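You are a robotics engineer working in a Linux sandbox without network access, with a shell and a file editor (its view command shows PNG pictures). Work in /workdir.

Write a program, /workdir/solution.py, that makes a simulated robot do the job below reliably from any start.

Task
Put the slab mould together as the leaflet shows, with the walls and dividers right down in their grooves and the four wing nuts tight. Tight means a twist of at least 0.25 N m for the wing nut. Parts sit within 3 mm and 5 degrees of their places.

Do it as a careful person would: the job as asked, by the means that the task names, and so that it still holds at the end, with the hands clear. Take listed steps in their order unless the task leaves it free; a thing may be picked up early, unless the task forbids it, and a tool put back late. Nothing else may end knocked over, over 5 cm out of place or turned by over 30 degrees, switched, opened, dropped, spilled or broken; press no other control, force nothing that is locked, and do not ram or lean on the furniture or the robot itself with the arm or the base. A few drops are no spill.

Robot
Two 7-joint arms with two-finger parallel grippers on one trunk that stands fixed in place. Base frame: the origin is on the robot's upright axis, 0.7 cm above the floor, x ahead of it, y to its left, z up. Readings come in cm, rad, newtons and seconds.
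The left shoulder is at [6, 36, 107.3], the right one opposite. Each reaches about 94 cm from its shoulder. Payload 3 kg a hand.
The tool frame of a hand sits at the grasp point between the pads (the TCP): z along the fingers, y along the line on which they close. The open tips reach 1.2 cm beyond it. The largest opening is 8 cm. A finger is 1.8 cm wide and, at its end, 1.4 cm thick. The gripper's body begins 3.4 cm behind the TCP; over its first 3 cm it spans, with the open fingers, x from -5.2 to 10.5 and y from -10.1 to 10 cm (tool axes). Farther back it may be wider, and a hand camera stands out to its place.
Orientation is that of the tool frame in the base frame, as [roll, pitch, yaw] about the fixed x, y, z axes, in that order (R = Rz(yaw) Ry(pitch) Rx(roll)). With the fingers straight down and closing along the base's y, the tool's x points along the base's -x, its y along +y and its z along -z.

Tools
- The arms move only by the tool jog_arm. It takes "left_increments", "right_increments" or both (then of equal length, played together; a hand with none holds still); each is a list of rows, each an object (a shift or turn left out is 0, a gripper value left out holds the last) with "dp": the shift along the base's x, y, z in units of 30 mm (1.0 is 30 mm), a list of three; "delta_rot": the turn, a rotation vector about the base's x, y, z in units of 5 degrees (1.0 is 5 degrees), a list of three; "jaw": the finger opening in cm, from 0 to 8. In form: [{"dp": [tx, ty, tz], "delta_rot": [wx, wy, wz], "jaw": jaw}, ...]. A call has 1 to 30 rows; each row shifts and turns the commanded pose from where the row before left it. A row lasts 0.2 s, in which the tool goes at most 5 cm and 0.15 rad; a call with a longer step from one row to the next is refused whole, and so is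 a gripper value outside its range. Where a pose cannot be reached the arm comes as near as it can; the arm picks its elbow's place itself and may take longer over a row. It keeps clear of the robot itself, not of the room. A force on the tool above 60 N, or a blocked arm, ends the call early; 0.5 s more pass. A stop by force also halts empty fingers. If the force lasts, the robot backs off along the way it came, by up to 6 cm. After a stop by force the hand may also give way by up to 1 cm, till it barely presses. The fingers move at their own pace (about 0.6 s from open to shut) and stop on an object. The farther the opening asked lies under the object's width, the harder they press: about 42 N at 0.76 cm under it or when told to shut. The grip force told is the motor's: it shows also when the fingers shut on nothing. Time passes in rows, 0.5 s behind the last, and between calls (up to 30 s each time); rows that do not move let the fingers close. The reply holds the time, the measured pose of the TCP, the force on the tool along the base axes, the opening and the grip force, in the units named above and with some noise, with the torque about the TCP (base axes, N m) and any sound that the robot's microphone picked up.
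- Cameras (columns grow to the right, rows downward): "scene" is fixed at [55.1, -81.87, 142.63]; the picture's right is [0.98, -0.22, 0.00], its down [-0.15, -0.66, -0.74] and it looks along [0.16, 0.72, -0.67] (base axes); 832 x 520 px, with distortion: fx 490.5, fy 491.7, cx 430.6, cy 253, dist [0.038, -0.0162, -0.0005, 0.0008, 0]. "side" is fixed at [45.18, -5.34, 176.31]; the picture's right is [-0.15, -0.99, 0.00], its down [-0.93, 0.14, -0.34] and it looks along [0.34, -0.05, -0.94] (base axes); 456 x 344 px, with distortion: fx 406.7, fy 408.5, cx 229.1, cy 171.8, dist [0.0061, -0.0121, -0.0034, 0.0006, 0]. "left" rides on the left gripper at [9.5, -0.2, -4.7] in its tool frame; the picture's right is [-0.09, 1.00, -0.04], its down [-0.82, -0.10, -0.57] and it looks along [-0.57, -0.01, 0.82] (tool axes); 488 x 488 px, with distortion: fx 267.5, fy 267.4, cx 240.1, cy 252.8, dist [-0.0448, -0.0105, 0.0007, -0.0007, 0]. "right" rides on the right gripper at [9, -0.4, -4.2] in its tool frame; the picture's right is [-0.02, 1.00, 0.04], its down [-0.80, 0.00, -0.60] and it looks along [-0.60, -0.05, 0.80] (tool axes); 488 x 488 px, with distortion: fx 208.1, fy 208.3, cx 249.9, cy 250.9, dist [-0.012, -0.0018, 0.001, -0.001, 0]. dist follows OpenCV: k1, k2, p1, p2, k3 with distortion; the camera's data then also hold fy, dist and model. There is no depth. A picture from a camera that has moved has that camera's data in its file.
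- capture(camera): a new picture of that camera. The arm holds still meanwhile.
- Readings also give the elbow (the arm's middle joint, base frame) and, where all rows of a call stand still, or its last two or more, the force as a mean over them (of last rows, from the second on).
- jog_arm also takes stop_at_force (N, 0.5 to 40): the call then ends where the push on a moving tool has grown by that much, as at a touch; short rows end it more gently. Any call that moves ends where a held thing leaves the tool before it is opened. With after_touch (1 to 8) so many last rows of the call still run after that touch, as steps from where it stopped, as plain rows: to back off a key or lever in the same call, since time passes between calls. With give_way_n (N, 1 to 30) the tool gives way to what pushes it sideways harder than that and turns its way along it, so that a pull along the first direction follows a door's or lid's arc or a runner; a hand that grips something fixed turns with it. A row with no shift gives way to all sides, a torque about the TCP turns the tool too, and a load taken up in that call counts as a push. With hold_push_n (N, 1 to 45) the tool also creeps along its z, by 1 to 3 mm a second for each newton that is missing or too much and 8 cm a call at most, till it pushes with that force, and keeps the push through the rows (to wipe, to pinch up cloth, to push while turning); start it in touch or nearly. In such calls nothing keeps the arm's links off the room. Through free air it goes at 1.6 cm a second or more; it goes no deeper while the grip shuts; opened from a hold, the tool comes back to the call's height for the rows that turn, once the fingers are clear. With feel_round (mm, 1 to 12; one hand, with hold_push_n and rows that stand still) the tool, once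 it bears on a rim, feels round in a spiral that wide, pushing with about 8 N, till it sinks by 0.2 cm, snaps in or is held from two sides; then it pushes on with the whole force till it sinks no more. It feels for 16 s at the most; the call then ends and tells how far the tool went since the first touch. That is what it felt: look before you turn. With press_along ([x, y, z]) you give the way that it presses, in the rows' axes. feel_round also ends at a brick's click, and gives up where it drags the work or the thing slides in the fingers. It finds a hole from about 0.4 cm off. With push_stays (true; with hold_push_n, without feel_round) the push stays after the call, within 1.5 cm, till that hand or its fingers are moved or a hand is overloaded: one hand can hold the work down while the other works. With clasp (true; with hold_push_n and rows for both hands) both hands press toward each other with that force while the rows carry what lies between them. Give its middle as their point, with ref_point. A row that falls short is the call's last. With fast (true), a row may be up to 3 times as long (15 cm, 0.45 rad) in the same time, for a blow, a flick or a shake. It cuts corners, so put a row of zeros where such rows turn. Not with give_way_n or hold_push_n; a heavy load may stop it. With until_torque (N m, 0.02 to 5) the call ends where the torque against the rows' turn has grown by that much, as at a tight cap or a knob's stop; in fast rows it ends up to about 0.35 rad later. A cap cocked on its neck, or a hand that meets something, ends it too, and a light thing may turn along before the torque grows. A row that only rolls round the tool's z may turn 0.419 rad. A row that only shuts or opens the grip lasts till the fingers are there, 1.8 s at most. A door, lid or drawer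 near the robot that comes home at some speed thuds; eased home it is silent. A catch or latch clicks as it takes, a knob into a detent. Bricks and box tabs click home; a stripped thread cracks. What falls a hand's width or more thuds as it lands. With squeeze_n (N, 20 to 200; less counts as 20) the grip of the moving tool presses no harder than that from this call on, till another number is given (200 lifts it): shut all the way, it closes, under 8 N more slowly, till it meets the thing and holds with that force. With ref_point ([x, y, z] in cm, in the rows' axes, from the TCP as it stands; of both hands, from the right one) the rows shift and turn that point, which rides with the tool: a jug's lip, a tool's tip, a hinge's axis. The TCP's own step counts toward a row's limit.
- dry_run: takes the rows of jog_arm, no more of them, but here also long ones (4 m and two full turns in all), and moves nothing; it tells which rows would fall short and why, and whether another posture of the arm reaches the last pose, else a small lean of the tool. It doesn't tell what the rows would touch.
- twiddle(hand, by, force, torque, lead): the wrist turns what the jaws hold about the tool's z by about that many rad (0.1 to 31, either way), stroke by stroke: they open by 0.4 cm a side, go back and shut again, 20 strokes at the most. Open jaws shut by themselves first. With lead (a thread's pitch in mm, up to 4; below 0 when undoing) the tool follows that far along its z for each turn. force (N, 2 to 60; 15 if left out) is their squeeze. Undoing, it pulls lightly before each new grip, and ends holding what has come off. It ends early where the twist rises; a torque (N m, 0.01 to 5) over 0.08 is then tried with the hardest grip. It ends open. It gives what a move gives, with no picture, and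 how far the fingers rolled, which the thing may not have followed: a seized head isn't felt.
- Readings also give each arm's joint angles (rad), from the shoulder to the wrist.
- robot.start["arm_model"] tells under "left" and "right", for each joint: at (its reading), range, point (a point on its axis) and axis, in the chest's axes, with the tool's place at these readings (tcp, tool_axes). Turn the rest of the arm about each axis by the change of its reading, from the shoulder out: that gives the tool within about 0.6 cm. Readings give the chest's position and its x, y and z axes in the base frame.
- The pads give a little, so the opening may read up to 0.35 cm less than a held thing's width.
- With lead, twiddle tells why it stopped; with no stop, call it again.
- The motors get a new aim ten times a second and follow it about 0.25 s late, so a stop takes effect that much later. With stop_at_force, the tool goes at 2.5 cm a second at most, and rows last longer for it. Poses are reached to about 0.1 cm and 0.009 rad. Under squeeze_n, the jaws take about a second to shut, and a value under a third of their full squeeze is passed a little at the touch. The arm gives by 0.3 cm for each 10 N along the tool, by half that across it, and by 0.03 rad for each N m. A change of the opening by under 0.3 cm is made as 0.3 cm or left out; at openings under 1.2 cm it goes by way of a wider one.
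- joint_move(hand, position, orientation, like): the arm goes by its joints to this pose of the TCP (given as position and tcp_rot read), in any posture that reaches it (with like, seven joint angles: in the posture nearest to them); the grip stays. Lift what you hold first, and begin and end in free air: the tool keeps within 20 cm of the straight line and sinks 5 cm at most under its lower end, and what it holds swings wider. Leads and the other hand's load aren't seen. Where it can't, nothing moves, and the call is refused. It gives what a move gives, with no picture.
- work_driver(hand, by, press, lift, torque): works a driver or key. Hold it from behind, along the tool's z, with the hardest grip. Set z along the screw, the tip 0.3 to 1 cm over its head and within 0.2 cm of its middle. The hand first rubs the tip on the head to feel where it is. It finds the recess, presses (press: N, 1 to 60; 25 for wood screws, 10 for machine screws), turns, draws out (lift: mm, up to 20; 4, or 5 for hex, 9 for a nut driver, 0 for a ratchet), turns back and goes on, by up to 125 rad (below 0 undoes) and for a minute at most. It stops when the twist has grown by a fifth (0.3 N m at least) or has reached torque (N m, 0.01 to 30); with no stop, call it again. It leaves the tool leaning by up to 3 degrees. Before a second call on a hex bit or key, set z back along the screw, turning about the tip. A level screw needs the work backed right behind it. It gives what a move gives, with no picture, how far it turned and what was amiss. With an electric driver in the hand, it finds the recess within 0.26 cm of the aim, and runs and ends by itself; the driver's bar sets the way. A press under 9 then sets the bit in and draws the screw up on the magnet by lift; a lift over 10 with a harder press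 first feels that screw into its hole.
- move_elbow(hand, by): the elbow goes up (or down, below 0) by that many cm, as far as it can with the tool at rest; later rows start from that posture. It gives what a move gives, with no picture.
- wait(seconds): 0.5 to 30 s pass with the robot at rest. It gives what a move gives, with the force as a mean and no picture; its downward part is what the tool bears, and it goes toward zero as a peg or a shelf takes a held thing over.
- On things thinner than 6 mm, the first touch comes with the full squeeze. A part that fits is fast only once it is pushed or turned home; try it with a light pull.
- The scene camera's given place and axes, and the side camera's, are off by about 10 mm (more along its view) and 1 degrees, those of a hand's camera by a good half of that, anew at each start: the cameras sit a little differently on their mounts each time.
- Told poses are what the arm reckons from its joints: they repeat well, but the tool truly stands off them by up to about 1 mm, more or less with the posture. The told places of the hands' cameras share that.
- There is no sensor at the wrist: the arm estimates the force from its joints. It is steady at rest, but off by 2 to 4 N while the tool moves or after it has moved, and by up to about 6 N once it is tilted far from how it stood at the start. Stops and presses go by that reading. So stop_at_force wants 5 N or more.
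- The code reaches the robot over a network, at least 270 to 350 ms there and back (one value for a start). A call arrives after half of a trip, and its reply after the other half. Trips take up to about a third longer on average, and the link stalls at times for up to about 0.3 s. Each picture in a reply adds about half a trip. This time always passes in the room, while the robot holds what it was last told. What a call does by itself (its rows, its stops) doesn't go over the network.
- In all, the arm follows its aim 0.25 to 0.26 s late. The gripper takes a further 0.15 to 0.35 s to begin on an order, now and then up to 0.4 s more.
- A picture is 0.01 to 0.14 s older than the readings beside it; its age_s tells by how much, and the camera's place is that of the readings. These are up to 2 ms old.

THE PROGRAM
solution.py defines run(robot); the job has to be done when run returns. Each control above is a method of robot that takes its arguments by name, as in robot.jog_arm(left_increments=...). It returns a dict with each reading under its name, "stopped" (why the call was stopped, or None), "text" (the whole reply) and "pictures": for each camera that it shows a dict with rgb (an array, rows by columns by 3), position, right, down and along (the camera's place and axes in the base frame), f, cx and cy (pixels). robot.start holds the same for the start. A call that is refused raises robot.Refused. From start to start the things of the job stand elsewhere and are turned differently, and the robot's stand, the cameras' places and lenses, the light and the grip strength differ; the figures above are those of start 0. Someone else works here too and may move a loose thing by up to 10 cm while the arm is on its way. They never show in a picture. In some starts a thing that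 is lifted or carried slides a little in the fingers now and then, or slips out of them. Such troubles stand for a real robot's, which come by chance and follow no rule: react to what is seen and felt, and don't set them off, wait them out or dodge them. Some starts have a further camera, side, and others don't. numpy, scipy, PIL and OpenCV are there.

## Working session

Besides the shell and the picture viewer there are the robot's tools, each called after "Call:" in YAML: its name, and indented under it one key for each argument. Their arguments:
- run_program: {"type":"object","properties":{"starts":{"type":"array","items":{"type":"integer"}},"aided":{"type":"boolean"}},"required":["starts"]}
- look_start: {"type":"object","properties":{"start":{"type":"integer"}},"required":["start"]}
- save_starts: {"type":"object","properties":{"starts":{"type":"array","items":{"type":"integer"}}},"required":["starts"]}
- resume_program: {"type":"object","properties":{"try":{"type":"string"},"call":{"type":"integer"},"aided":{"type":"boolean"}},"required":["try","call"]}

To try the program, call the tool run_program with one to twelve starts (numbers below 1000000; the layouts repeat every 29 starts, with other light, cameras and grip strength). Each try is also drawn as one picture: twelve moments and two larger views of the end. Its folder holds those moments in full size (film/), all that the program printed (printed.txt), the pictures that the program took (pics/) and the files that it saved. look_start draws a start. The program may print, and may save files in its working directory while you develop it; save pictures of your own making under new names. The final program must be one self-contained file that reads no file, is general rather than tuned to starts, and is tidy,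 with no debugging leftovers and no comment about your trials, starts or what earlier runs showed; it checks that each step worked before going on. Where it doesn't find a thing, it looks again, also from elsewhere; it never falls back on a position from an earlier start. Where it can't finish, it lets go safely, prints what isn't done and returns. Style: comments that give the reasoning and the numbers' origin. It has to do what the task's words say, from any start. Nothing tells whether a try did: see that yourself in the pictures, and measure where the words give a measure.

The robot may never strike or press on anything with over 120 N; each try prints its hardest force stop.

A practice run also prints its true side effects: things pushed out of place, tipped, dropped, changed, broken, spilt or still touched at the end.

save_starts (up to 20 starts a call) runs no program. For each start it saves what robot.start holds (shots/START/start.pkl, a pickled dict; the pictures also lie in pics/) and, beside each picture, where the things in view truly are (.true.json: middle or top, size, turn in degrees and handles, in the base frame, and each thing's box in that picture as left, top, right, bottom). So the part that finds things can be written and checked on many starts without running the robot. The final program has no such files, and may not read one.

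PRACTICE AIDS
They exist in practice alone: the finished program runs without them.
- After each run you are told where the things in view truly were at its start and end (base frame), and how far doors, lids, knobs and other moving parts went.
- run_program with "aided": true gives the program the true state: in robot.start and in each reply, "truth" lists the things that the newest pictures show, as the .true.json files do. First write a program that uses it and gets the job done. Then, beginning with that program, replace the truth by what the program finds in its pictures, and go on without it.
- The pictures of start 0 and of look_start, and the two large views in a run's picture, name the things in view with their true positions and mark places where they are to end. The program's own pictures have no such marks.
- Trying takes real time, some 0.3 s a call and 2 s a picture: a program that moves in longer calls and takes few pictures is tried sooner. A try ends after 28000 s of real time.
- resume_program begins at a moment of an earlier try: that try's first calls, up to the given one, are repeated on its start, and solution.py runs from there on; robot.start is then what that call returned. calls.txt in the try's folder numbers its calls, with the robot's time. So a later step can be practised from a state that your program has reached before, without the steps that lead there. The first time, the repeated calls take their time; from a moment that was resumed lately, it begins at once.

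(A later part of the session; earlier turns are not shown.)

```bash
cd /workdir; cat src/c_arm.py; sed -n 250,335p src/f_job.py
```

```text
# --------------------------------------------------------------------------
# Arms
# --------------------------------------------------------------------------

STRIDE = 2.4        # cm a row: slow enough that an unforeseen knock stays under 120 N
LINK_RADIUS = 7.0
ELBOW_RADIUS = 11.0   # the joint's housing stands this far out from its told place


class Arm:
    """One arm: what it can reach, and moves between absolute poses.

    jog_arm takes steps from the last commanded pose, so that pose (`aim`) is
    tracked here and tied to the measured one again whenever a call ends early.
    """

    def __init__(self, robot, name, readings):
        self.robot, self.name, self.readings = robot, name, readings
        self.side = 1 if name == "left" else -1
        self.model = model = {key: np.array(value, float) for key, value in robot.start["arm_model"][name].items()}
        self.chest, joints = np.array(robot.start["chest position"], float), model["point"]
        self.shoulder = self.chest + joints[0]
        self.upper = np.linalg.norm(joints[3] - joints[0])
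        self.fore = np.linalg.norm(joints[4] - joints[3])
        self.offset = 8.8    # wrist centre to the roll axis (arm_model)
        self.length = 20.7   # from there along the roll axis to the TCP
        self.roll_range = np.sort(self.side * np.degrees(model["range"][6]))
        self.aim = self.pose
        self.camera = View(robot.start["pictures"][name], self, [])
        self.camera.told = inverse(self.pose) @ self.camera.told
        self.mount = np.zeros(6)       # true camera pose relative to the told one
        self.white = np.full(3, 0.6)   # how the camera shows white
        self.load = None               # the held body, posed in the tool frame
        self.other = None

    def read(self, what):
        return np.array(self.readings[f"{self.name}_{what}"], float)

    @property
    def pose(self):
        return pose(self.read("position"), Rotation.from_euler("xyz", self.read("tcp_rot")).as_matrix())

    @property
    def opening(self):
        return float(self.read("gripper_width"))

    def chain(self, joints):
        """The tool's pose, and each joint's place and axis, at these joint angles (rad)."""
        frame, places, axes = pose(self.chest), [], []
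        for point, axis, angle in zip(self.model["point"], unit(self.model["axis"]), joints - self.model["at"]):
            places.append(apply(frame, point))
            axes.append(frame[:3, :3] @ axis)
            spin = turn(np.degrees(angle) * axis)
            frame = frame @ pose(point - spin @ point, spin)
        return frame @ pose(self.model["tcp"], self.model["tool_axes"].T), np.array(places), np.array(axes)

    def track(self, joints, tool, twist=None):
        """The joint angles for a nearby pose, found as jog_arm does: by the least joint
        motion. `twist` fixes the third joint, the one that swings the elbow sideways."""
        joints, free = joints.copy(), np.ones(7)
        if twist is not None:
            joints[2], free[2] = twist, 0
        for _ in range(2 if twist is None else 4):
            here, places, axes = self.chain(joints)
            rates = np.c_[np.cross(axes, here[:3, 3] - places) / 100, axes].T * free   # m and rad
            error = np.r_[(tool - here)[:3, 3] / 100, np.radians(rotvec_of(tool[:3, :3] @ here[:3, :3].T))]
            joints += rates.T @ np.linalg.solve(rates @ rates.T + 1e-4 * np.eye(6), error)
        return joints

    def twisted(self, way):
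        """Postures with the tool where it is and the elbow ever farther to one side.
        In steps of 0.3 rad the tool strays by under 0.7 while the joints go over."""
        postures = [self.read("joint angles")]
        tool = self.chain(postures[0])[0]
        while way * postures[-1][2] < 0.5:
            postures.append(self.track(postures[-1], tool, postures[-1][2] + 0.3 * way))
            if abs(postures[-1] - postures[-2]).max() > 0.6 or np.any(np.prod(self.model["range"].T - postures[-1], axis=0) > -0.3):
                return postures[1:-1]
        return postures[1:]

    def untwisted(self):
        """The posture that has the tool where it is and the elbow on top, as at the start."""
        joints = self.model["at"]
        for tool in self.route(self.chain(joints)[0], self.pose):
            joints = self.track(joints, tool, 0)
        return joints

    def adopt(self, postures):
        place = {"position": self.read("position").tolist(), "orientation": self.read("tcp_rot").tolist()}
        for joints in postures:
            _q=self.read('joint angles') #D
            self.readings.update(self.robot.joint_move(hand=self.name, like=joints.tolist(), **place))
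            if abs(self.read('joint angles')-joints).max()>.25 or self.readings['stopped']: log('  ADOPT',_q,joints,self.read('joint angles'),self.readings['stopped']) #D
            self.aim = self.pose

    def posture(self, tool):
        """Spare reach, wrist bend, roll, wrist centre and forearm for a pose, elbow up."""
        axis = tool[:3, 2]
        flange = tool[:3, 3] - self.length * axis
        forearm = unit(flange - self.shoulder)
        for _ in range(4):
            outward = unit(forearm - (forearm @ axis) * axis)
            wrist = flange - self.offset * outward
            span = np.linalg.norm(wrist - self.shoulder)
            along = (wrist - self.shoulder) / span
            cosine = min(1.0, (span ** 2 + self.fore ** 2 - self.upper ** 2) / (2 * span * self.fore))
            forearm = cosine * along - np.sqrt(1 - cosine ** 2) * unit(Z - along[2] * along)
        bend = np.degrees(np.arctan2(forearm @ outward, forearm @ axis))
        roll = np.degrees(np.arctan2(np.cross(outward, tool[:3, 0]) @ axis, -outward @ tool[:3, 0]))
        return self.upper + self.fore - span, bend, wrapped(roll, self.roll_range.mean()), wrist, forearm

    def reaches(self, tool, spare, least_bend=15):
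        """Clear of the stretched or folded elbow, the roll stops, and of a wrist that is
        straight or, beyond that, bent upward."""
        left_over, bend, roll, _, forearm = self.posture(tool)
        upward = unit(np.cross(forearm, tool[:3, 2])) @ unit(np.cross(forearm, Z))
        return (spare < left_over < 42 and least_bend < bend < 150 and upward < 0.2
                and self.roll_range[0] + 8 < roll < self.roll_range[1] - 8)

    def bodies(self, tool, opening=None):
        """The hand and what it holds, at this pose."""
        held = [self.load.at(tool @ self.load.pose)] if self.load else []
        return gripper(tool, self.opening if opening is None else opening) + held

    def balls(self, tool):
        """Centres of balls of LINK_RADIUS that cover the wrist and the forearm."""
        wrist, forearm = self.posture(tool)[3:]
        return np.vstack([apply(tool, np.outer((-17, -24), Z)), wrist - np.outer(range(0, 40, 8), forearm)])

    def room(self, tool, other_tool):
        """Distance to the other arm, counted up to 6."""
        mine, its = self.balls(tool), self.other.balls(other_tool)
        least = np.linalg.norm(mine[:, None] - its, axis=2).min() - 2 * LINK_RADIUS
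        if np.linalg.norm(tool[:3, 3] - other_tool[:3, 3]) < 36:
            hand, other_hand = self.bodies(tool), self.other.bodies(other_tool)
            least = min(least, *(b.gap(other_hand, 6.0) for b in hand),
                        *(b.outside(its).min() - LINK_RADIUS for b in hand),
                        *(b.outside(mine).min() - LINK_RADIUS for b in other_hand))
        return min(least, 6.0)

    def route(self, start, goal):
        """Poses along a straight line, rolling the way that avoids the roll stop."""
        ends = []
        for tool in (start, goal):
            tilt = swing(-Z, tool[:3, 2])
            yaw = heading(-(turn(-tilt) @ tool[:3, 0]))
            roll, wrist = self.posture(tool)[2:4]
            ends.append(np.r_[tool[:3, 3], tilt, wrapped(yaw, roll + heading(wrist - self.shoulder))])
        change = ends[1] - ends[0]
        count = int(max(np.linalg.norm(change[:3]) / STRIDE, (np.linalg.norm(change[3:6]) + abs(change[6])) / 8.0)) + 1
        states = [ends[0] + change * k / count for k in range(1, count + 1)]
        return [pose(s[:3], turn(s[3:6]) @ hand_pose(s[:3], s[6])[:3, :3]) for s in states]

    def line(self, goal, step):
        """Poses from the aim straight to a nearby goal, `step` cm a row."""
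        distance, angle = apart(self.aim, goal)
        count = int(max(distance / step, angle / 6.0)) + 1
        return [between(self.aim, goal, k / count) for k in range(1, count + 1)]

    def rows(self, path):
        # The robot rounds each step to 0.01 cm; rounding the poses instead keeps that from adding up.
        return [{"dp": ((b[:3, 3].round(2) - a[:3, 3].round(2)) / 3.0).tolist(),
                 "delta_rot": (rotvec_of(b[:3, :3] @ a[:3, :3].T) / 5.0).tolist()}
                for a, b in zip([self.aim] + path, path)]

    def send(self, rows, **options):
        reply = self.robot.jog_arm(**{self.name + "_increments": rows}, **options)
        self.readings.update(reply)
        return reply["stopped"]

    def stopped_on(self, path):
        """After a stop the command lies on the path, as far along as the tool got."""
        here = self.pose
        steps = [between(a, b, share) for a, b in zip([self.aim] + path, path) for share in np.linspace(0, 1, 11)]
        nearest = min(steps, key=lambda p: np.dot(apart(p, here), (1.0, 0.2)))
        distance, angle = apart(nearest, here)
        self.aim = nearest if distance < 0.25 and angle < 2.0 else here

    def follow(self, path, jaw=None, **options):
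        """Play a list of poses; returns why the move stopped early, or None."""
        for first in range(0, len(path), 30):
            piece = path[first:first + 30]
            rows = self.rows(piece)
            if jaw is not None:
                rows[0]["jaw"] = float(jaw)
            stopped = self.send(rows, **options)
            if stopped:
                self.stopped_on(piece)
                return stopped
            self.aim = piece[-1]
        return None

    def slide(self, goal, step=1.5, **options):
        return self.follow(self.line(goal, step), **options)

    def settle(self, goal, within=0.07):
        """Go to a nearby pose in free air as exactly as the arm can."""
        for _ in range(2):
            self.aim = self.pose
            if np.any(np.greater(apart(self.aim, goal), (within, 5 * within))) and self.slide(goal, 0.7):
                raise Trouble(f"the {self.name} hand was stopped")
        self.aim = self.pose

    def lower(self, depth, step=0.4, force=6.0, up=Z):
        """Go straight down till something is touched; returns how much of the way is left."""
        goal = shifted(self.aim, -depth * up)
        self.slide(goal, step, stop_at_force=force)
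        return self.pose[2, 3] - goal[2, 3]

    def wiggle(self, start, frame, width, drop, **options):
        """Sink from a pose while sweeping across a frame's y axis, more slowly along its x
        axis and a little about the upright. The fits have about 0.1 of play, which is no
        more than the arm's own error; this way an edge finds its groove and stays in it."""
        phases = np.linspace(0, 2 * np.pi, 29)
        path = [pose(start[:3, 3] + frame[:3, :3] @ (0.8 * width * np.sin(t), width * np.sin(3.5 * t), -drop * t / phases[-1]),
                     turn(2.5 * width * np.sin(2 * t) * Z) @ start[:3, :3]) for t in phases]
        return self.follow([start] + path, **options)

    def spin(self, angle, step=23.0, **options):
        """Turn about the upright; clockwise, which tightens, for an angle above 0.
        A row that only rolls may turn 24 degrees."""
        count = int(abs(angle) / step) + 1
        return self.follow([pose(self.aim[:3, 3], turn(-angle * k / count * Z) @ self.aim[:3, :3])
                            for k in range(1, count + 1)], **options)

    def lift(self, height):
        return self.slide(shifted(self.aim, height * Z), 1.0)

    def grip(self, opening, **options):
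        self.send([{"jaw": float(opening)}], **options)

    def look(self):
        hands = gripper(self.pose, self.opening)[:2] + gripper(self.other.pose, self.other.opening)
        if self.load and self.load.kind == "wing nut":
            hands.append(self.bodies(self.pose)[-1])
        return View(self.robot.capture(camera=self.name)["pictures"][self.name], self, hands)

    def imagine(self, tool, other_tool):
        """The view, without its picture, that the camera would have at this pose."""
        view = copy.copy(self.camera)
        view.told, view.hands = tool @ self.camera.told, gripper(tool, 8)[:2] + gripper(other_tool, 2)
        return view

    def watching(self, target, yaw, dip, distance):
        """The pose that looks at a target along `yaw`, `dip` below level. The part of
        the picture that the fingers leave free lies about 24 degrees off the tool's axis."""
        tool = hand_pose((0, 0, 0), yaw, 90 - dip - 24)
        return shifted(tool, target - distance * (turn(yaw * Z) @ turn(dip * Y))[:, 0] - apply(tool, self.camera.told[:3, 3]))


        return True

    def handiest(self, point, along):
        """The arm and pose that best bring the fingertips to a point, closing across a line."""
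        options = [(arm, hand_pose(point + (tip_depth(lean) - 0.2) * Z, heading(along) + yaw, lean), abs(lean))
                   for arm in self.arms for yaw in (0, 180) for lean in (0, -20, 20)]
        return min(options, key=lambda o: strain(*o[:2]) + 0.1 * o[2] + 0.01 * sum(apart(o[0].pose, o[1])))[:2]

    def pressed_down(self, part, seat):
        """Press on both ends of a part with the shut fingers; tells if they are there, and down."""
        heights = []
        for x in np.array((-1, 1)) * min(part.shape.high[0] - 2.5, 8):   # clear of walls and studs
            arm, tool = self.handiest(apply(seat, (x, 0, part.shape.high[2])), seat[:3, 0])
            self.travel(arm, shifted(tool, 4 * Z), 0)
            arm.settle(shifted(tool, 4 * Z))
            arm.lower(3)
            arm.lower(1.8, 0.12, 12)
            heights.append(arm.pose[2, 3] - tool[2, 3])
            arm.lift(4)
        log('  FELT',part.kind,np.array(heights)) #D
        return -0.55 < min(heights) and max(heights) < 0.22

    def press_home(self, arm, home, seat):
        """Push an entered part down, easing it past whatever stops it on the way
        (the dividers' slots meet at half depth). Returns whether it got right down."""
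        for sweep, push in ((0.12, 8), (0.2, 8), (0.28, 12), (0.2, 20)):
            arm.slide(shifted(home, (arm.aim[2, 3] - home[2, 3]) * seat[:3, 2]), stop_at_force=20)
            arm.lower(arm.aim[2, 3] - home[2, 3] + 0.7, 0.3, push + 4, seat[:3, 2])
            log('  pressed',arm.pose[2,3]-home[2,3],arm.read('ft_force')) #D
            if arm.pose[2, 3] - home[2, 3] < 0.2:
                return True
            arm.wiggle(arm.aim, seat, sweep, 0, hold_push_n=push)
            arm.aim = arm.pose
            log('  eased',arm.pose[2,3]-home[2,3],arm.read('ft_force')) #D
        return arm.pose[2, 3] - home[2, 3] < 0.2

    def pinch(self, top, along):
        """Shut the fingers on the place where a wall's upper edge belongs, which sets it upright."""
        arm, tool = self.handiest(top - 2 * Z, along)
        self.travel(arm, shifted(tool, 5 * Z), 4.5)
        arm.settle(shifted(tool, 5 * Z))
        if arm.lower(5) < 0.3:
            arm.grip(0.0)
            log('  pinched',arm.opening,arm.read('ft_force')) #D
            arm.grip(2.5)
        arm.lift(5)

    def check_long_walls(self):
        """Their grooves are so shallow that a knock can leave them leaning by 12 degrees,
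        or throw them out. Returns whether they stand upright, and if not, sees to it."""
        arm, walls = self.nearest_arm(self.mould.centre), [b for b in self.placed if b.kind == "long wall"]
        along = wrapped(2 * heading(self.mould.pose[:3, 0]), about=-90 * arm.side) / 2
        views = self.look_at(arm, [(self.mould.centre + 3 * Z, along + way, dip, 25) for way, dip in ((0, 60), (40, 85), (-40, 85))])
        self.locate_mould(views)
        for wall in walls:
            self.take_from_mould(wall)
            seat, top = self.mould.pose @ wall.pose, wall.shape.high * Z
            found, share = max((fit_slab(wall.at(seat @ pose(-top, turn(lean * X)) @ pose(top)), views, self.things(), lean != 0)
                                for lean in (0, -10, 10)), key=lambda fit: fit.share)
            error = apply(inverse(seat) @ found.pose, top) - top
            log('  WALL',error,share,len(views)) #D
            wall = self.add_to_mould(wall.kind, wall.pose)
            if share < CREDIBLE or abs(error).max() > 1.6:
                if not self.pressed_down(wall, seat):
                    self.take_from_mould(wall)
                    return False
            elif abs(error[1]) > 0.25:
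                self.pinch(apply(seat, top), seat[:3, 0])
                return False
        return True

    def slab_step(self, kind):
        """Put in one more wall, divider or bar, or take it a step toward that."""
        turns = [pose()] if "wall" in kind else [pose(), HALF_TURN]
        slots = [slot @ half for slot in self.slots(kind) for half in turns]
        parts = self.loose_parts(kind)
        goals = [(0, self.mould.pose @ slot) for slot in slots]

        def plans():
            """Each part's best plan for each place, costed with what that leaves to its twin."""
            table = {(part, k): self.plan(part, self.arms, goals[k:k + len(turns)]) for part in self.loose
                     if part.kind == kind and not lies_flat(part) for k in range(0, len(slots), len(turns))}
            log('plans',[(k,p and round(p.cost,1)) for (_,k),p in table.items()]) #D
            return [plan._replace(cost=plan.cost + 0.7 * min([twin.cost if twin else 30 for (other, j), twin in table.items()
                                                              if other is not part and j != k], default=0))
                    for (part, k), plan in table.items() if plan]
```

```bash
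cd /workdir; cat src/d_scene.py
```

```text
# --------------------------------------------------------------------------
# What stands where, and moving among it
# --------------------------------------------------------------------------

# The leaflet's steps in order. Each part's place in the mould as (x, y, z, yaw),
# with the walls' grooves facing inward, and how far it slides down into it.
WALL_TOP = 5.6 - GROOVE_DEPTH
BAR_TOP = WALL_TOP + 1.3
STEPS = (("long wall", [(0, -8.25, WALL_TOP - 2.8, 0), (0, 8.25, WALL_TOP - 2.8, 180)], GROOVE_DEPTH),
         ("short wall", [(11.25, 0, WALL_TOP - 2.8, 90), (-11.25, 0, WALL_TOP - 2.8, -90)], 5.6),
         ("white divider", [(0, y, 2.45, 0) for y in (-2.617, 2.617)], WALL_TOP),
         ("blue divider", [(x, 0, 2.45, 90) for x in (-3.617, 3.617)], WALL_TOP),
         ("clamp bar", [(x, 0, WALL_TOP + 0.65, 90) for x in (-11.25, 11.25)], STUD_TOP - WALL_TOP),
         ("wing nut", [(x, y, BAR_TOP + 1.05, 0) for x, y in STUDS], STUD_TOP - BAR_TOP))
KIT = {kind: len(places) for kind, places, _ in STEPS}


class Scene:
    """Both arms and everything known about the table."""

    def __init__(self, robot):
        self.robot, readings = robot, dict(robot.start)
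        self.arms = left, right = Arm(robot, "left", readings), Arm(robot, "right", readings)
        left.other, right.other = right, left
        self.bench = self.mould = None
        # Until it has been seen, the room's wall is taken to be an elbow's width from the shoulder.
        self.room = Body("room", Shape([box(400, (ELBOW_RADIUS + 2, 60), 400)], spacing=500), pose(left.shoulder))
        self.fixtures, self.boards, self.loose = [], [], []
        self.placed = []   # parts that are in, posed in the mould's frame
        self.shapes, self.surveyed = {}, False

    def things(self, but=()):
        return [b for b in self.fixtures + self.boards + [self.mould] + self.loose if b is not None and b not in but]

    def clearance(self, arm, tool, opening=None, but=(), enough=2.0):
        things = self.things(but)
        return min([body.gap(things, enough) for body in arm.bodies(tool, opening)]
                   + [thing.outside(arm.balls(tool)).min() - LINK_RADIUS for thing in things])

    def way(self, arm, start, goal, opening=None, mind_other=False):
        """A free path: up as far as needed, across, bowing aside if need be, and down
        again; or None. With `mind_other` it also keeps off the other arm."""
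        (low, high), other = sorted((start[2, 3], goal[2, 3])), arm.other.pose
        room = min(3.0, arm.room(start, other) - 0.5)
        if mind_other and arm.room(goal, other) < room:
            return None
        away = unit(((start + goal)[:3, 3] / 2 - other[:3, 3]) * (1, 1, 0))
        heights = (-np.inf, *(high + np.arange(0, 17, 2)), *np.arange(high - 4, low, -4))
        # A far-leaning hand may have to be set upright on the way, lest the wrist go straight.
        leaning = max(start[2, 2], goal[2, 2]) > -0.9
        for upright, bow, height in itertools.product((0, 1) if leaning else (0,), (0, 6, -6, 14), heights):
            corners = up, over = [shifted(p, max(0, height - p[2, 3]) * Z) for p in (start, goal)]
            if upright:
                corners = [up, *(pose(p[:3, 3], turn(swing(p[:3, 2], -Z)) @ p[:3, :3]) for p in corners), over]
            if bow:
                straight = arm.route(*corners[upright:upright + 2])
                corners.insert(upright + 1, shifted(straight[len(straight) // 2], bow * away))
            across = [up] + [p for leg in zip(corners, corners[1:]) for p in arm.route(*leg)]
            checked = [up] + across[:0:-1] + [between(a, b, 0.5) for a, b in zip(across, across[1:])]
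            # The corners come twice, so that the lagging arm does not cut them.
            path = arm.route(start, up) + across + [over] + arm.route(over, goal)
            if (all(arm.reaches(p, 0.4) for p in across)
                    and all(self.clearance(arm, p, opening, enough=1.5) >= 1.5 for p in checked)
                    and not (mind_other and any(arm.room(p, other) < room for p in path))):
                return path
        return None

    def mind_elbow(self, arm, path):
        """Left to itself the elbow wanders sideways from move to move, toward the room's
        wall or the other arm. Where need be, swing it to suit the path that lies ahead."""
        def risk(joints):
            worst = 0.0
            for tool in path[1::2] + path[-1:]:
                joints = arm.track(joints, tool)
                to_wall = self.room.outside(arm.chain(joints)[1][3:4])[0]
                worst = max(worst, abs(joints[2]) + 0.3 * max(0, ELBOW_RADIUS + 4 - to_wall))
            return worst

        angles = arm.read("joint angles")
        now = risk(angles)
        if now > 0.75:
            options = [(risk(postures[k]) + 0.1 * k, postures[:k + 1])
                       for postures in map(arm.twisted, (-1, 1)) for k in range(len(postures))]
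            if abs(angles[2]) > 1.2:   # from there no small steps lead back; one swing does, given room
                swung = [arm.chain(joints)[0] for joints in np.linspace(angles, arm.untwisted(), 15)]
                if all(self.clearance(arm, tool) >= 2 and arm.room(tool, arm.other.pose) > 3 for tool in swung):
                    options.append((risk(arm.untwisted()) + 0.5, [arm.untwisted()]))
            least, postures = min(options, key=lambda o: o[0], default=(now, []))
            log('  elbow',arm.name,now,least,len(postures)) #D
            if least < now - 0.15:
                with contextlib.suppress(self.robot.Refused):
                    arm.adopt(postures)

    def travel(self, arm, goal, opening=None):
        arm.aim, widest = arm.pose, max(arm.opening, opening or 0)
        if np.all(np.less(apart(arm.aim, goal), (0.3, 1.5))) and (opening is None or abs(opening - arm.opening) < 0.1):
            return
        path = self.way(arm, arm.aim, goal, widest, True)
        if path is None and not arm.other.load:
            self.make_room(arm, goal)
            path = self.way(arm, arm.aim, goal, widest, True)
        if path is None:
            raise Trouble(f"no free way for the {arm.name} hand")
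        # Elbow and fingers move only once the hand has risen out into the free.
        free = next(k for k, tool in enumerate([arm.aim] + path) if self.clearance(arm, tool, widest, enough=1.5) >= 1.5)
        stopped = arm.follow(path[:free])
        if not stopped:
            self.mind_elbow(arm, path[free:])
            stopped = arm.follow(path[free:], jaw=opening)
        if stopped or apart(arm.pose, goal)[0] > 1.0:
            raise Trouble(f"the {arm.name} hand did not arrive: {stopped}")
        arm.aim = arm.pose

    def rest(self, arm):
        """A pose out of the other arm's way: near the trunk, as far out as the room allows."""
        for out in (50, 45, 40, 34, 30):
            tool = hand_pose((45 if out > 35 else 47, arm.side * out, arm.shoulder[2] - 8))
            if self.room.outside(apply(tool, box(20, 22, (-25, 0)))).min() > 3:
                break
        return tool

    def make_room(self, arm, goal):
        """Take the other arm to its rest or, where that is too near the goal, back and up from there."""
        other = arm.other
        for shift in ((0, 0, 0), (-6, 0, 5), (-11, 0, 11)):
            tool = shifted(self.rest(other), shift)
            if arm.room(goal, tool) > 4 and self.way(other, other.pose, tool, None, True):
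                self.travel(other, tool)
                return

    def park(self, arm):
        if apart(arm.pose, self.rest(arm))[0] > 2:
            self.travel(arm, self.rest(arm))

    def look_at(self, arm, sights):
        """Pictures for (target, yaw, dip, distance) sights, each from as near that
        pose as the arm safely gets; one that it can't get near is left out."""
        views = []
        for sight in sights:
            wanted = arm.watching(*sight)
            home = unit((self.rest(arm)[:3, 3] * (1.3, 0.6, 1) - wanted[:3, 3]) * (1, 1, 0.5))
            for tool in (shifted(wanted, back * home) for back in range(16)):
                if arm.reaches(tool, 1.5, 22) and self.clearance(arm, tool, 8) >= 2 and self.way(arm, arm.pose, tool, 8):
                    self.travel(arm, tool, 8)
                    views.append(arm.look())
                    break
        return views

    def find_base(self):
        """Find the base and, on its floor, the kit's size and both cameras' true mounts."""
        left, right = self.arms
        hands = left.shoulder[2] - 8
        views = {left: [], right: []}
        self.park(right)
        for asides in ((18, 2), (28, 10, -6)):
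            views[left] += self.look_at(left, [((75, y, hands - 26), 0, 62, 36) for y in asides])
            rough = find_floor(views[left], np.arange(hands - 38, hands - 12, 2.0))
            if rough is not None:
                break
        else:
            raise Trouble("the base was not found")
        # Until the parts are known, keep above the studs, the highest thing of the kit.
        self.fixtures = [Body("ceiling", Shape([box(200, 200, (-9, STUD_TOP))], spacing=500), rough)]
        floors = []
        for arm in self.arms:
            # The mount shows only against changes of the hand's yaw, lean and distance.
            sights = [(rough[:3, 3], arm.side * yaw, dip, distance) for yaw, dip, distance in
                      ((40, 55, 25), (0, 33, 27), (-30, 60, 20), (-40, 88, 25), (-90, 40, 25), (-140, 65, 27))]
            views[arm] += self.look_at(arm, sights)
            floors.append(calibrate(views[arm], floors[0].pose if floors else rough))
            self.park(arm)
        scale = np.mean([floor.shape.scale for floor in floors])
        self.shapes = {kind: Shape(SOLIDS[kind], scale, 0.25 if kind == "wing nut" else 0.5) for kind in SIZES}
        self.mould = Body("base", self.shapes["base"], between(floors[0].pose, floors[1].pose, 0.5))
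        return views[left] + views[right]

    def sweep(self, arm, asides):
        """Pictures of one half of the table, from its front and from over its middle."""
        front, across = self.bench.axes[:, 0], self.bench.axes[:, 1] * arm.side
        spots = [self.bench.middle + aside * across for aside in asides]
        views = self.look_at(arm, [(spot - 12 * front, 0, 72, 31) for spot in spots]
                             + [(spot + 2 * front, 180, 85, 26) for spot in spots[::-1]])
        self.park(arm)
        return views

    def survey(self):
        views = self.find_base()
        self.bench = Bench(views, self.mould)
        self.fixtures, self.room = self.fixtures + self.bench.fixtures, self.bench.room
        swept = [view for arm in self.arms for view in self.sweep(arm, (17, 28, 39))]
        self.bench = Bench(views + swept, self.mould)
        self.fixtures, self.room = self.bench.fixtures, self.bench.room
        self.boards = self.bench.boards(swept, self.mould)
        self.update(swept)
        if self.missing():
            self.search_table()
        self.surveyed = True

    def slots(self, kind):
        """The places for this kind of part that are still empty, in the mould's frame."""
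        places = next(places for name, places, _ in STEPS if name == kind)
        slots = [pose(np.multiply(place[:3], self.shapes[kind].scale), turn(place[3] * Z)) for place in places]
        return [slot for slot in slots if all(apart(slot, b.pose)[0] > 0.1 for b in self.placed)]

    def travel_in(self, kind):
        return next(depth for name, _, depth in STEPS if name == kind) * self.shapes[kind].scale

    def missing(self):
        known = [b.kind for b in self.loose + self.placed + [arm.load for arm in self.arms if arm.load]]
        return [kind for kind, count in KIT.items() for _ in range(count - known.count(kind))]

    def find(self, kind, views):
        """A part of this kind that is not known yet, or None."""
        thing, others = Body(kind, self.shapes[kind], None), self.things()
        search = thing, views, others, self.bench, Grid((72, 0), (32, 72), 0.25), self.bench.height + np.array([0, BOARD])
        if kind == "wing nut":
            return find_nut(*search)
        best = find_standing(*search)
        if self.surveyed or not best.body:   # it may have been dropped, even part way into its place
            begun = [self.mould.pose @ slot @ pose(rise * Z) for slot in self.slots(kind)
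                     for rise in np.arange(0, self.travel_in(kind), 1.4)]
            for place in fallen_poses(thing, views, others, self.bench) + begun:
                body, share = fit_slab(thing.at(place), views, others, askew=True)
                if share - 0.1 > max(best.share, CREDIBLE):   # with more freedom it fits more easily
                    best = Fit(body, share - 0.1)
        log('  fit',kind,best.share) #D
        return best.body and right_way_round(best.body, views, others)

    def update(self, views):
        """Forget the parts that these pictures show gone, and search for all that are missing."""
        log('update',[(b.kind[:7],round(float(colour_share(b, views, self.things(), unseen=9)),2)) for b in self.loose]) #D
        self.loose = [b for b in self.loose if colour_share(b, views, self.things(), unseen=1.0) > 0.4]
        for kind in self.missing():
            found = views and self.find(kind, views)
            log('  found',kind,found and (found.centre.round(2),round(heading(found.pose[:3,0])),found.pose[2,:3])) #D
            if found:
                self.loose.append(found)

    def refit(self, slab, views):
        """Bring a known slab's pose up to date; returns whether the pictures show it there."""
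        plain, tilted = (fit_slab(slab, views, self.things(but=[slab]), askew) for askew in (False, True))
        # A tilt that was not known before has to prove itself.
        best = tilted if tilted.share > plain.share + 0.1 * (slab.pose[2, 2] > 0.9999) else plain
        log('slab fit',(inverse(slab.pose)@best.body.pose)[:3,3],plain.share,tilted.share,best.body.pose[2,:3],slab.kind) #D
        if best.share > CREDIBLE:
            slab.pose = best.body.pose
        return best.share > CREDIBLE

    def track_boards(self, boards, views):
        return [board.track(views, [self.mould] + self.loose) if isinstance(board, Board) else 0 for board in boards]

    def search_table(self):
        """Look the whole table over again."""
        views = [view for arm in self.arms for view in self.sweep(arm, (5, 17, 29, 41))]
        self.locate_mould(views)
        if min(self.track_boards(self.boards, views), default=0) < 0.4:
            self.boards = self.bench.boards(views, self.mould)
        for part in self.loose:
            if part.kind != "wing nut":   # what fell may have knocked it
                self.refit(part, views)
        self.update(views)

    def footroom(self, base):
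        """How far within the table's edge each foot stands, with the base at this pose."""
        return self.bench.inside(apply(base, FEET * self.shapes["base"].scale))

    def locate_mould(self, views, others=()):
        """The mould stands loose on the table, so it is measured anew whenever it matters."""
        others, fits, last = self.loose + list(others), [], self.mould.pose
        # Where a foot has gone over the table's edge, the base dips by a degree or two.
        tilt = 0.3 * (self.footroom(last).min() < 1)
        if not tilt:
            last = shifted(last, (self.bench.height - self.mould.shape.low[2] - last[2, 3]) * Z)
        doubt = (0.3, 0.3, 0.05, tilt, tilt, 1)
        # Its parallel edges can be taken for one another, so a larger shift has to prove itself.
        for shift, handicap, wide in ((0.08, 0.0, False), (0.5, 0.05, False), (0.5, 0.1, True)):
            if not wide or max(share for share, _ in fits) < 0.55:
                mould = self.mould.at(find_mould(self.mould.at(last), views, others) if wide else last)
                hunt(mould, views, others, (shift, shift, shift * tilt, 8 * shift * tilt, 8 * shift * tilt, 4 * shift))
                refine({mould: doubt}, views, others, reaches=(4, 3, 2))
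                fits.append((edge_share(mould, views, others) - handicap, mould))
        mould = max(fits, key=lambda f: f[0])[1]
        refine({mould: doubt}, views, others, trim=ARM_ERROR, reaches=(3, 2))
        log('mould',(inverse(self.mould.pose)@mould.pose)[:3,3],[round(float(f[0]),2) for f in fits],edge_share(mould, views, others),*(['tilt',np.degrees(mould.pose[:2,2]),mould.centre[2]+mould.shape.low[2]-self.bench.height] if tilt else [])) #D
        if edge_share(mould, views, others) < 0.4:
            raise Trouble("the mould is not where it was")
        self.mould.pose = mould.pose

    def inspect(self, arm, part):
        """Look at a loose part from near by, and forget it if it is not there."""
        yaw = wrapped(2 * heading(part.pose[:3, 0])) / 2
        if part.kind == "wing nut":
            sights = [(part.centre, arm.side * way, dip, 18) for way, dip in ((30, 60), (-30, 85), (-100, 60))]
        else:
            distance = 12 + 0.45 * part.shape.size[0]
            sights = [(part.centre, yaw + arm.side * way, dip, distance) for way, dip in ((0, 62), (-90, 92), (-90, 66))]
        views = self.look_at(arm, sights)
        if len(views) > 1 and part.corners[:, 2].max() < self.bench.height + 4:   # the fingers will go down to the boards
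            self.track_boards([board for board in self.boards if part.gap([board], 4) < 4], views)
        if len(views) > 1 and part.kind != "wing nut" and not self.refit(part, views):
            self.loose.remove(part)
        self.update(views)
        if len(views) > 1 and part.kind == "wing nut" and part in self.loose:
            found, merit = fit_nut(part, part.centre, views, self.things(but=[part]))
            log('nut fit',merit,merit>0 and (found.centre-part.centre,found.pose[2,:3])) #D
            part.pose = found.pose if merit > 0.5 else part.pose

    def add_to_mould(self, kind, slot):
        self.placed.append(Body(kind, self.shapes[kind], slot))
        self.reshape_mould()
        return self.placed[-1]

    def take_from_mould(self, part):
        self.placed.remove(part)
        self.reshape_mould()

    def reshape_mould(self):
        solids = [apply(b.pose, corners) for b in self.placed for corners in b.shape.solids]
        self.mould.shape = Shape(self.shapes["base"].solids + solids)
```

```bash
cd /workdir; cat src/b1_shapes.py | sed -n 1,180p; cat dev/plans.py; cat resume.sh; cat dev/main.py
```

```text
# --------------------------------------------------------------------------
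# Shapes of the kit and of the gripper
# --------------------------------------------------------------------------

class Shape:
    """A union of convex solids, with sample points along its outer edges."""

    def __init__(self, solids, scale=1.0, spacing=0.5, above=-np.inf):
        self.solids = [np.unique(np.array(corners, float), axis=0) for corners in solids]
        hulls = [np.unique(ConvexHull(corners).equations.round(6), axis=0) for corners in self.solids]
        self.planes = np.concatenate(hulls)
        self.firsts = np.cumsum([0] + [len(planes) for planes in hulls[:-1]])
        points, normals = [], []
        for corners, planes in zip(self.solids, hulls):
            touching = abs(corners @ planes[:, :3].T + planes[:, 3]) < 1e-3
            for pair in itertools.combinations(range(len(planes)), 2):
                ends = corners[touching[:, pair].all(1)]
                if len(ends) == 2:
                    count = int(np.linalg.norm(ends[1] - ends[0]) / spacing) + 1
                    points += list(ends[0] + np.outer((np.arange(count) + 0.5) / count, ends[1] - ends[0]))
                    normals += [planes[pair, :3]] * count
        points, normals = np.array(points), np.array(normals)
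        # Where another solid continues one of the two faces there is no edge.
        free = np.all([self.outside(points + np.array(mix) @ normals) > 0
                       for mix in ((0.02, 0.02), (0.02, -0.01), (-0.01, 0.02))], axis=0)
        free &= points[:, 2] > above
        self.points, self.normals = points[free], normals[free]
        self.tangents = unit(np.cross(self.normals[:, 0], self.normals[:, 1]))
        # A blunt edge shows only where it is part of the outline.
        self.sharp = (self.normals[:, 0] * self.normals[:, 1]).sum(1) < 0.3
        self.scale = 1.0
        self.resize(scale)

    def resize(self, factor):
        self.scale *= factor
        self.points = self.points * factor
        self.planes[:, 3] *= factor
        self.solids = [corners * factor for corners in self.solids]
        self.corners = np.concatenate(self.solids)
        self.low, self.high = self.corners.min(0), self.corners.max(0)
        self.size = self.high - self.low

    def outside(self, points):
        """How far points lie outside (a lower bound; below 0 inside)."""
        heights = points @ self.planes[:, :3].T + self.planes[:, 3]
        return np.maximum.reduceat(heights, self.firsts, axis=1).min(1)

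    def hides(self, eye, points, margin):
        """Which lines of sight from the eye to the points pass through the shape."""
        rays = (points - eye).T + 1e-9
        a, b = (self.low - margin - eye)[:, None] / rays, (self.high + margin - eye)[:, None] / rays
        hidden = np.minimum(a, b).max(0, initial=0) < np.maximum(a, b).min(0, initial=1)
        if hidden.any():   # only lines through the bounding box need the full test
            rate = rays.T[hidden] @ self.planes[:, :3].T + 1e-12
            crossing = (margin - self.planes[:, :3] @ eye - self.planes[:, 3]) / rate
            enters = np.maximum.reduceat(np.where(rate < 0, crossing, 0), self.firsts, axis=1).clip(0, None)
            leaves = np.minimum.reduceat(np.where(rate > 0, crossing, 1), self.firsts, axis=1).clip(None, 1)
            hidden[hidden] = (enters < leaves).any(1)
        return hidden


class Body:
    """A shape of some kind at a pose."""

    def __init__(self, kind, shape, at):
        self.kind, self.shape, self.pose = kind, shape, at

    def at(self, other_pose):
        return Body(self.kind, self.shape, other_pose)

    @property
    def centre(self):
        return self.pose[:3, 3]

    @property
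    def points(self):
        return apply(self.pose, self.shape.points)

    @property
    def corners(self):
        return apply(self.pose, self.shape.corners)

    def outside(self, points):
        return self.shape.outside(apply(inverse(self.pose), points))

    def hides(self, eye, points, margin):
        back = inverse(self.pose)
        return self.shape.hides(apply(back, eye), apply(back, points), margin)

    def gap(self, others, enough=1.0):
        """The smallest distance to other bodies, counted up to `enough`."""
        least = enough
        for other in others:
            for a, b in ((self, other), (other, self)):
                points = apply(inverse(a.pose) @ b.pose, b.shape.points)
                near = ((points > a.shape.low - enough) & (points < a.shape.high + enough)).all(1)
                if near.any():
                    least = min(least, a.shape.outside(points[near]).min())
        return least


def box(*spans):
    """Corners of a box; each span is (low, high), or a length about zero."""
    return list(itertools.product(*[s if np.ndim(s) else (-s / 2, s / 2) for s in spans]))


def rod(x, y, diameter, heights, sides=12):
    return [(x + diameter / 2 * np.cos(a), y + diameter / 2 * np.sin(a), z)
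            for a in np.arange(sides) * 2 * np.pi / sides for z in heights]


def combed(size, at, width, y=None, z=None):
    """The three blocks that two cuts of this width at x = -at and +at leave."""
    spans = ((-size[0] / 2, -at - width / 2), 2 * at - width, (at + width / 2, size[0] / 2))
    return [box(span, y or size[1], z or size[2]) for span in spans]


# The kit's proportions, for a base 29.6 long. Kits differ in size by some
# percent, all parts alike, so the scale is measured on the base. The base's
# origin is the middle of its white floor, a part's origin is its own middle.
SIZES = {"base": (29.6, 23.2, 2.25), "long wall": (26.9, 1.2, 5.6), "short wall": (16.2, 1.2, 5.6),
         "white divider": (22.2, 0.4, 4.9), "blue divider": (15.16, 0.4, 4.9),
         "clamp bar": (23.4, 2.2, 1.3), "wing nut": (3.6, 1.5, 2.1)}
FLOOR = box(21.04, 15.06, (0, 0)) + box(21.1, 15.12, (-0.6, -0.03))
GROOVE_DEPTH = 0.6
STUDS = [(x, y) for x in (-11.25, 11.25) for y in (-10.25, 10.25)]
STUD_TOP = 7.25
FEET = np.array([(x, y, -2.25) for x in (-13.0, 13.0) for y in (-9.75, 9.75)])
WING = ((0.55, -0.85), (1.8, -0.15), (1.8, 0.65), (1.45, 1.05), (1.0, 1.05), (0.55, -0.15))
SOLIDS = {
    "floor": [FLOOR],
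    "base": [box(29.5, 23.1, (-2.25, -GROOVE_DEPTH)), FLOOR]
    + [box(29.5, (8.92 * s, 11.55 * s), (-GROOVE_DEPTH, -0.04)) for s in (-1, 1)]
    + [box((13.54 * s, 14.75 * s), 17.84, (-GROOVE_DEPTH, -0.04)) for s in (-1, 1)]
    + [rod(x, y, 0.6, (0, STUD_TOP), 8) for x, y in STUDS],
    # A wall's grooves are on its +y face.
    "long wall": [box(26.9, (-0.6, 0.1), 5.6)] + combed(SIZES["long wall"], 11.25, 1.35, y=(0.1, 0.6)),
    "short wall": [box(16.2, (-0.6, 0.1), 5.6)] + combed(SIZES["short wall"], 2.617, 0.52, y=(0.1, 0.6)),
    # White dividers are slotted from above, blue ones from below.
    "white divider": [box(22.2, 0.4, (-2.45, 0))] + combed(SIZES["white divider"], 3.617, 0.5, z=(0, 2.45)),
    "blue divider": [box(15.16, 0.4, (0, 2.45))] + combed(SIZES["blue divider"], 2.617, 0.5, z=(-2.45, 0)),
    "clamp bar": [box(*SIZES["clamp bar"])],
    "wing nut": [rod(0, 0, 1.5, (-1.05, -0.15))]
    + [[(s * x, y, z) for x, z in WING for y in (-0.2, 0.2)] for s in (-1, 1)],
}
STUD_TIP = Shape([rod(0, 0, 0.6, (-0.9, -0.15), 16) + rod(0, 0, 0.42, (0,), 16)], spacing=0.06)

# The boards on which the parts are laid out, both 32 long: the width, the thickness of
# what stands in the rack, and the places of the rack's pairs of blocks.
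BOARDS = ((21, 1.2, [*itertools.product((-8, -3), (-8.5, 8.5)), *itertools.product((2.5, 7.5), (0.5, 11.5))]),
          (26, 0.4, [*itertools.product((-10, -5.8), (-8, 8)), *itertools.product((-1.6, 2.6), (-5.5, 5.5))]))
BOARD, RACK = 0.78, 2.2   # their heights


def board_solids(width, thickness, places, slack=0.0):
    """A board with its rack; with slack, what rests on it or in the rack is clear of it."""
    spans = [(s * (thickness / 2 + 0.1 + slack / 2), s * (thickness / 2 + 0.7)) for s in (-1, 1)]
    return [box(width, 32, (-slack, BOARD - slack))] + [
        box(np.add(x, span), (y - 0.8, y + 0.8), (BOARD - slack, RACK - slack / 2)) for x, y in places for span in spans]


@functools.lru_cache(maxsize=None)
def finger_shape(opening):
    """Both fingers in the tool frame: pads 1.8 x 1.4, thickening toward the body."""
    inner = opening / 2
    return Shape([[(x, s * (inner + y), z) for x in (-wide, wide) for y, z in outline] for s in (-1, 1)
                  for wide, outline in ((0.9, ((0, 1.2), (1.4, 1.2), (1.45, -0.6), (0, -0.6))),
                                        (1.05, ((0, -0.6), (1.5, -0.6), (2.6, -2.3), (2.6, -3.4), (0, -3.4))))],
                 spacing=0.3)


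PALM = Shape([box(4.2, 20.4, (-10, -3.4)), box((-5.2, -2), 3.2, (-8.4, -4.4))])
WRIST = Shape([box((2, 11), 3.2, (-9, -4.6)), rod(0, 0, 11, (-28, -10), 8)], spacing=1.0)


def gripper(tool, opening):
    """Fingers, palm, and the wrist with its camera, as bodies."""
    return [Body("hand", shape, tool) for shape in (finger_shape(round(opening, 1)), PALM, WRIST)]
# plays the whole job on paper for each layout
exec(open('/workdir/dev/scenes.py').read())
for run in [r for r in RUNS if num(r)%29 in eval(sys.argv[1])]:
    s=num(run); J,_,vs=scene(run); t=time.time(); O=[]
    def log(*a):
        if a[0]=='pull': O.append('pull(c%.1f b%.1f%s)'%(a[7],a[9],''.join(' '+k for k in a[-1])))
        if a[0]=='hemmed' and max(a[1])>9: O.append('H%s%s'%a[1:])
        if a[0]=='shove': O.append('SHOVE%.0f'%a[2])
    checkpoint=lambda *a:0; MAX_TROUBLES=0
    J.look_at=lambda arm,sights:[v for v in vs if v.arm.name==arm.name]; J.update=lambda v:0; J.inspect=lambda *a:0; J.park=lambda a:0
    def pick(p):
        tool=p.part.pose@p.grasp; O.append('%s:%s%.0f'%(p.part.kind[:2],p.arm.name[0],p.cost))
        if p.part.pose[2,2]<.9: O[-1]+='/%.0f/%.0f'%(angle_between(tool[:3,2],-Z),angle_between((p.goal@p.grasp)[:3,2],-Z))
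        if not J.way(p.arm,J.rest(p.arm),shifted(tool,(p.part.corners[:,2].max()+2.5-tool[2,3])*Z),8): O.append('NOWAY1')
        J.loose.remove(p.part); p.arm.load=p.part.at(inverse(p.grasp))
        if not J.way(p.arm,tool,shifted(p.goal,2*Z)@p.grasp,p.opening-.5): O.append('NOWAY2')
    def set_down(arm,goal):
        part=arm.load.at(goal); arm.load=None; O.append('>%.0f(%.0f,%.0f)'%(angle_between(goal[:3,2],Z),J.bench.inside(goal[:3,3]),goal[2,3]-J.bench.height))
        if goal[2,2]>.7: part.pose=pose((*goal[:2,3],part.corners[:,2].min()-part.shape.low[2]),turn(swing(goal[:3,2],Z))@goal[:3,:3])
        if goal[2,2]<.5 and os.environ.get('TOPPLE'): part.pose=pose(goal[:3,3]-.13*Z*(goal[2,2]>-.2),turn(heading(goal[:3,0])*Z)@turn(115*X))
        J.loose.append(part)
    def insert(arm,slot): J.add_to_mould(arm.load.kind,slot); arm.load=None
    def do_shove(part,arm,a,b): d=(b-a)[:3,3]; part.pose=shifted(part.pose,d-.7*unit(d)); O.append(str(d[:2].round()))
    J.pick,J.set_down,J.insert,J.push=pick,set_down,insert,do_shove; J.start_nut=J.let_go_of_nut=J.travel=lambda *a:0; J.screw=lambda *a,**k:0
    Arm.lift=Arm.slide=lambda *a,**k:0; Arm.lower=lambda *a,**k:0
    try:
        for _ in range(5):
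            g,bl=J.plan_pull(); bl=bl or J.hemmed_in(g)
            if not bl: break
            J.move_aside(bl[:1],[J.mould.at(between(J.mould.pose,g,sh)) for sh in (.5,1)])
        J.mould.pose=g
        for kind,_,_ in STEPS:
            for i in range(20):
                if not J.slots(kind): break
                if len(sys.argv)>2 and kind!='wing nut':
                    J.loose.remove(next(b for b in J.loose if b.kind==kind)); J.add_to_mould(kind,J.slots(kind)[0]); continue
                J.advance_nut() if kind=='wing nut' else J.slab_step(kind)
            else: raise Trouble('LOOP')
    except Trouble as e: O.append('TROUBLE '+str(e))
    print(s%29,' '.join(O),'%.0fs'%(time.time()-t),flush=True)
    if len(sys.argv)>3:
        im=np.full((420,420,3),255,'uint8'); c=J.mould.centre[:2]+(0,16)
        px=lambda P:np.int32((c-np.asarray(P)[...,:2])[...,::-1]*8+210)
        for b in J.things():
            if b.kind!='room':
                for so in b.shape.solids: cv2.polylines(im,[cv2.convexHull(px(apply(b.pose,so)))],1,(255,0,0) if b.kind=='wing nut' else (0,0,0))
        cv2.putText(im,str(s%29),(5,20),0,.7,(0,0,255),2); IMS=globals().get('IMS',[])+[im]; sheet(IMS,'/workdir/dev/v.png',3)
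        for b in J.loose:
            if b.kind=='wing nut': print('   ',b.centre-J.bench.height*Z,b.pose[:3,2],'gap %.1f'%b.gap([J.mould],9),'best',sorted([round(float(J.hand_gap(J.arms[0],b.pose@g,span(b,g)+.4,b)),2) for c,g in grasps(b) if strain(J.arms[0],b.pose@g)<99])[-5:])
#!/bin/bash
# resume.sh RUN CALL [experiment.py]
cd /workdir; ./build.sh; python3 - <<E
import pickle
N=pickle.load(open('runs/$1/shots.pkl','rb'))[1]
open('solution.py','a').write('\nCALL0=$2\nBLOB='+repr(N['cp'][$2])+'\n')
E
[ -n "$3" ] && cat $3 >> solution.py; python3 -c "import solution"; ls -la solution.py
MAX_TROUBLES=8
def run(robot):
    robot=Counting(robot)
    try:
        J=restore(robot,BLOB) if 'BLOB' in globals() else Job(robot)
        if 'BLOB' in globals(): CALLS[0]=CALL0
        if 'experiment' in globals(): experiment(J)
        else:
            try: J.assemble(); log('DONE')
            except (Trouble,KeyError): log(_tb.format_exc())
            J.stand_back()
    except Exception: log(_tb.format_exc())
    dump(J)
```

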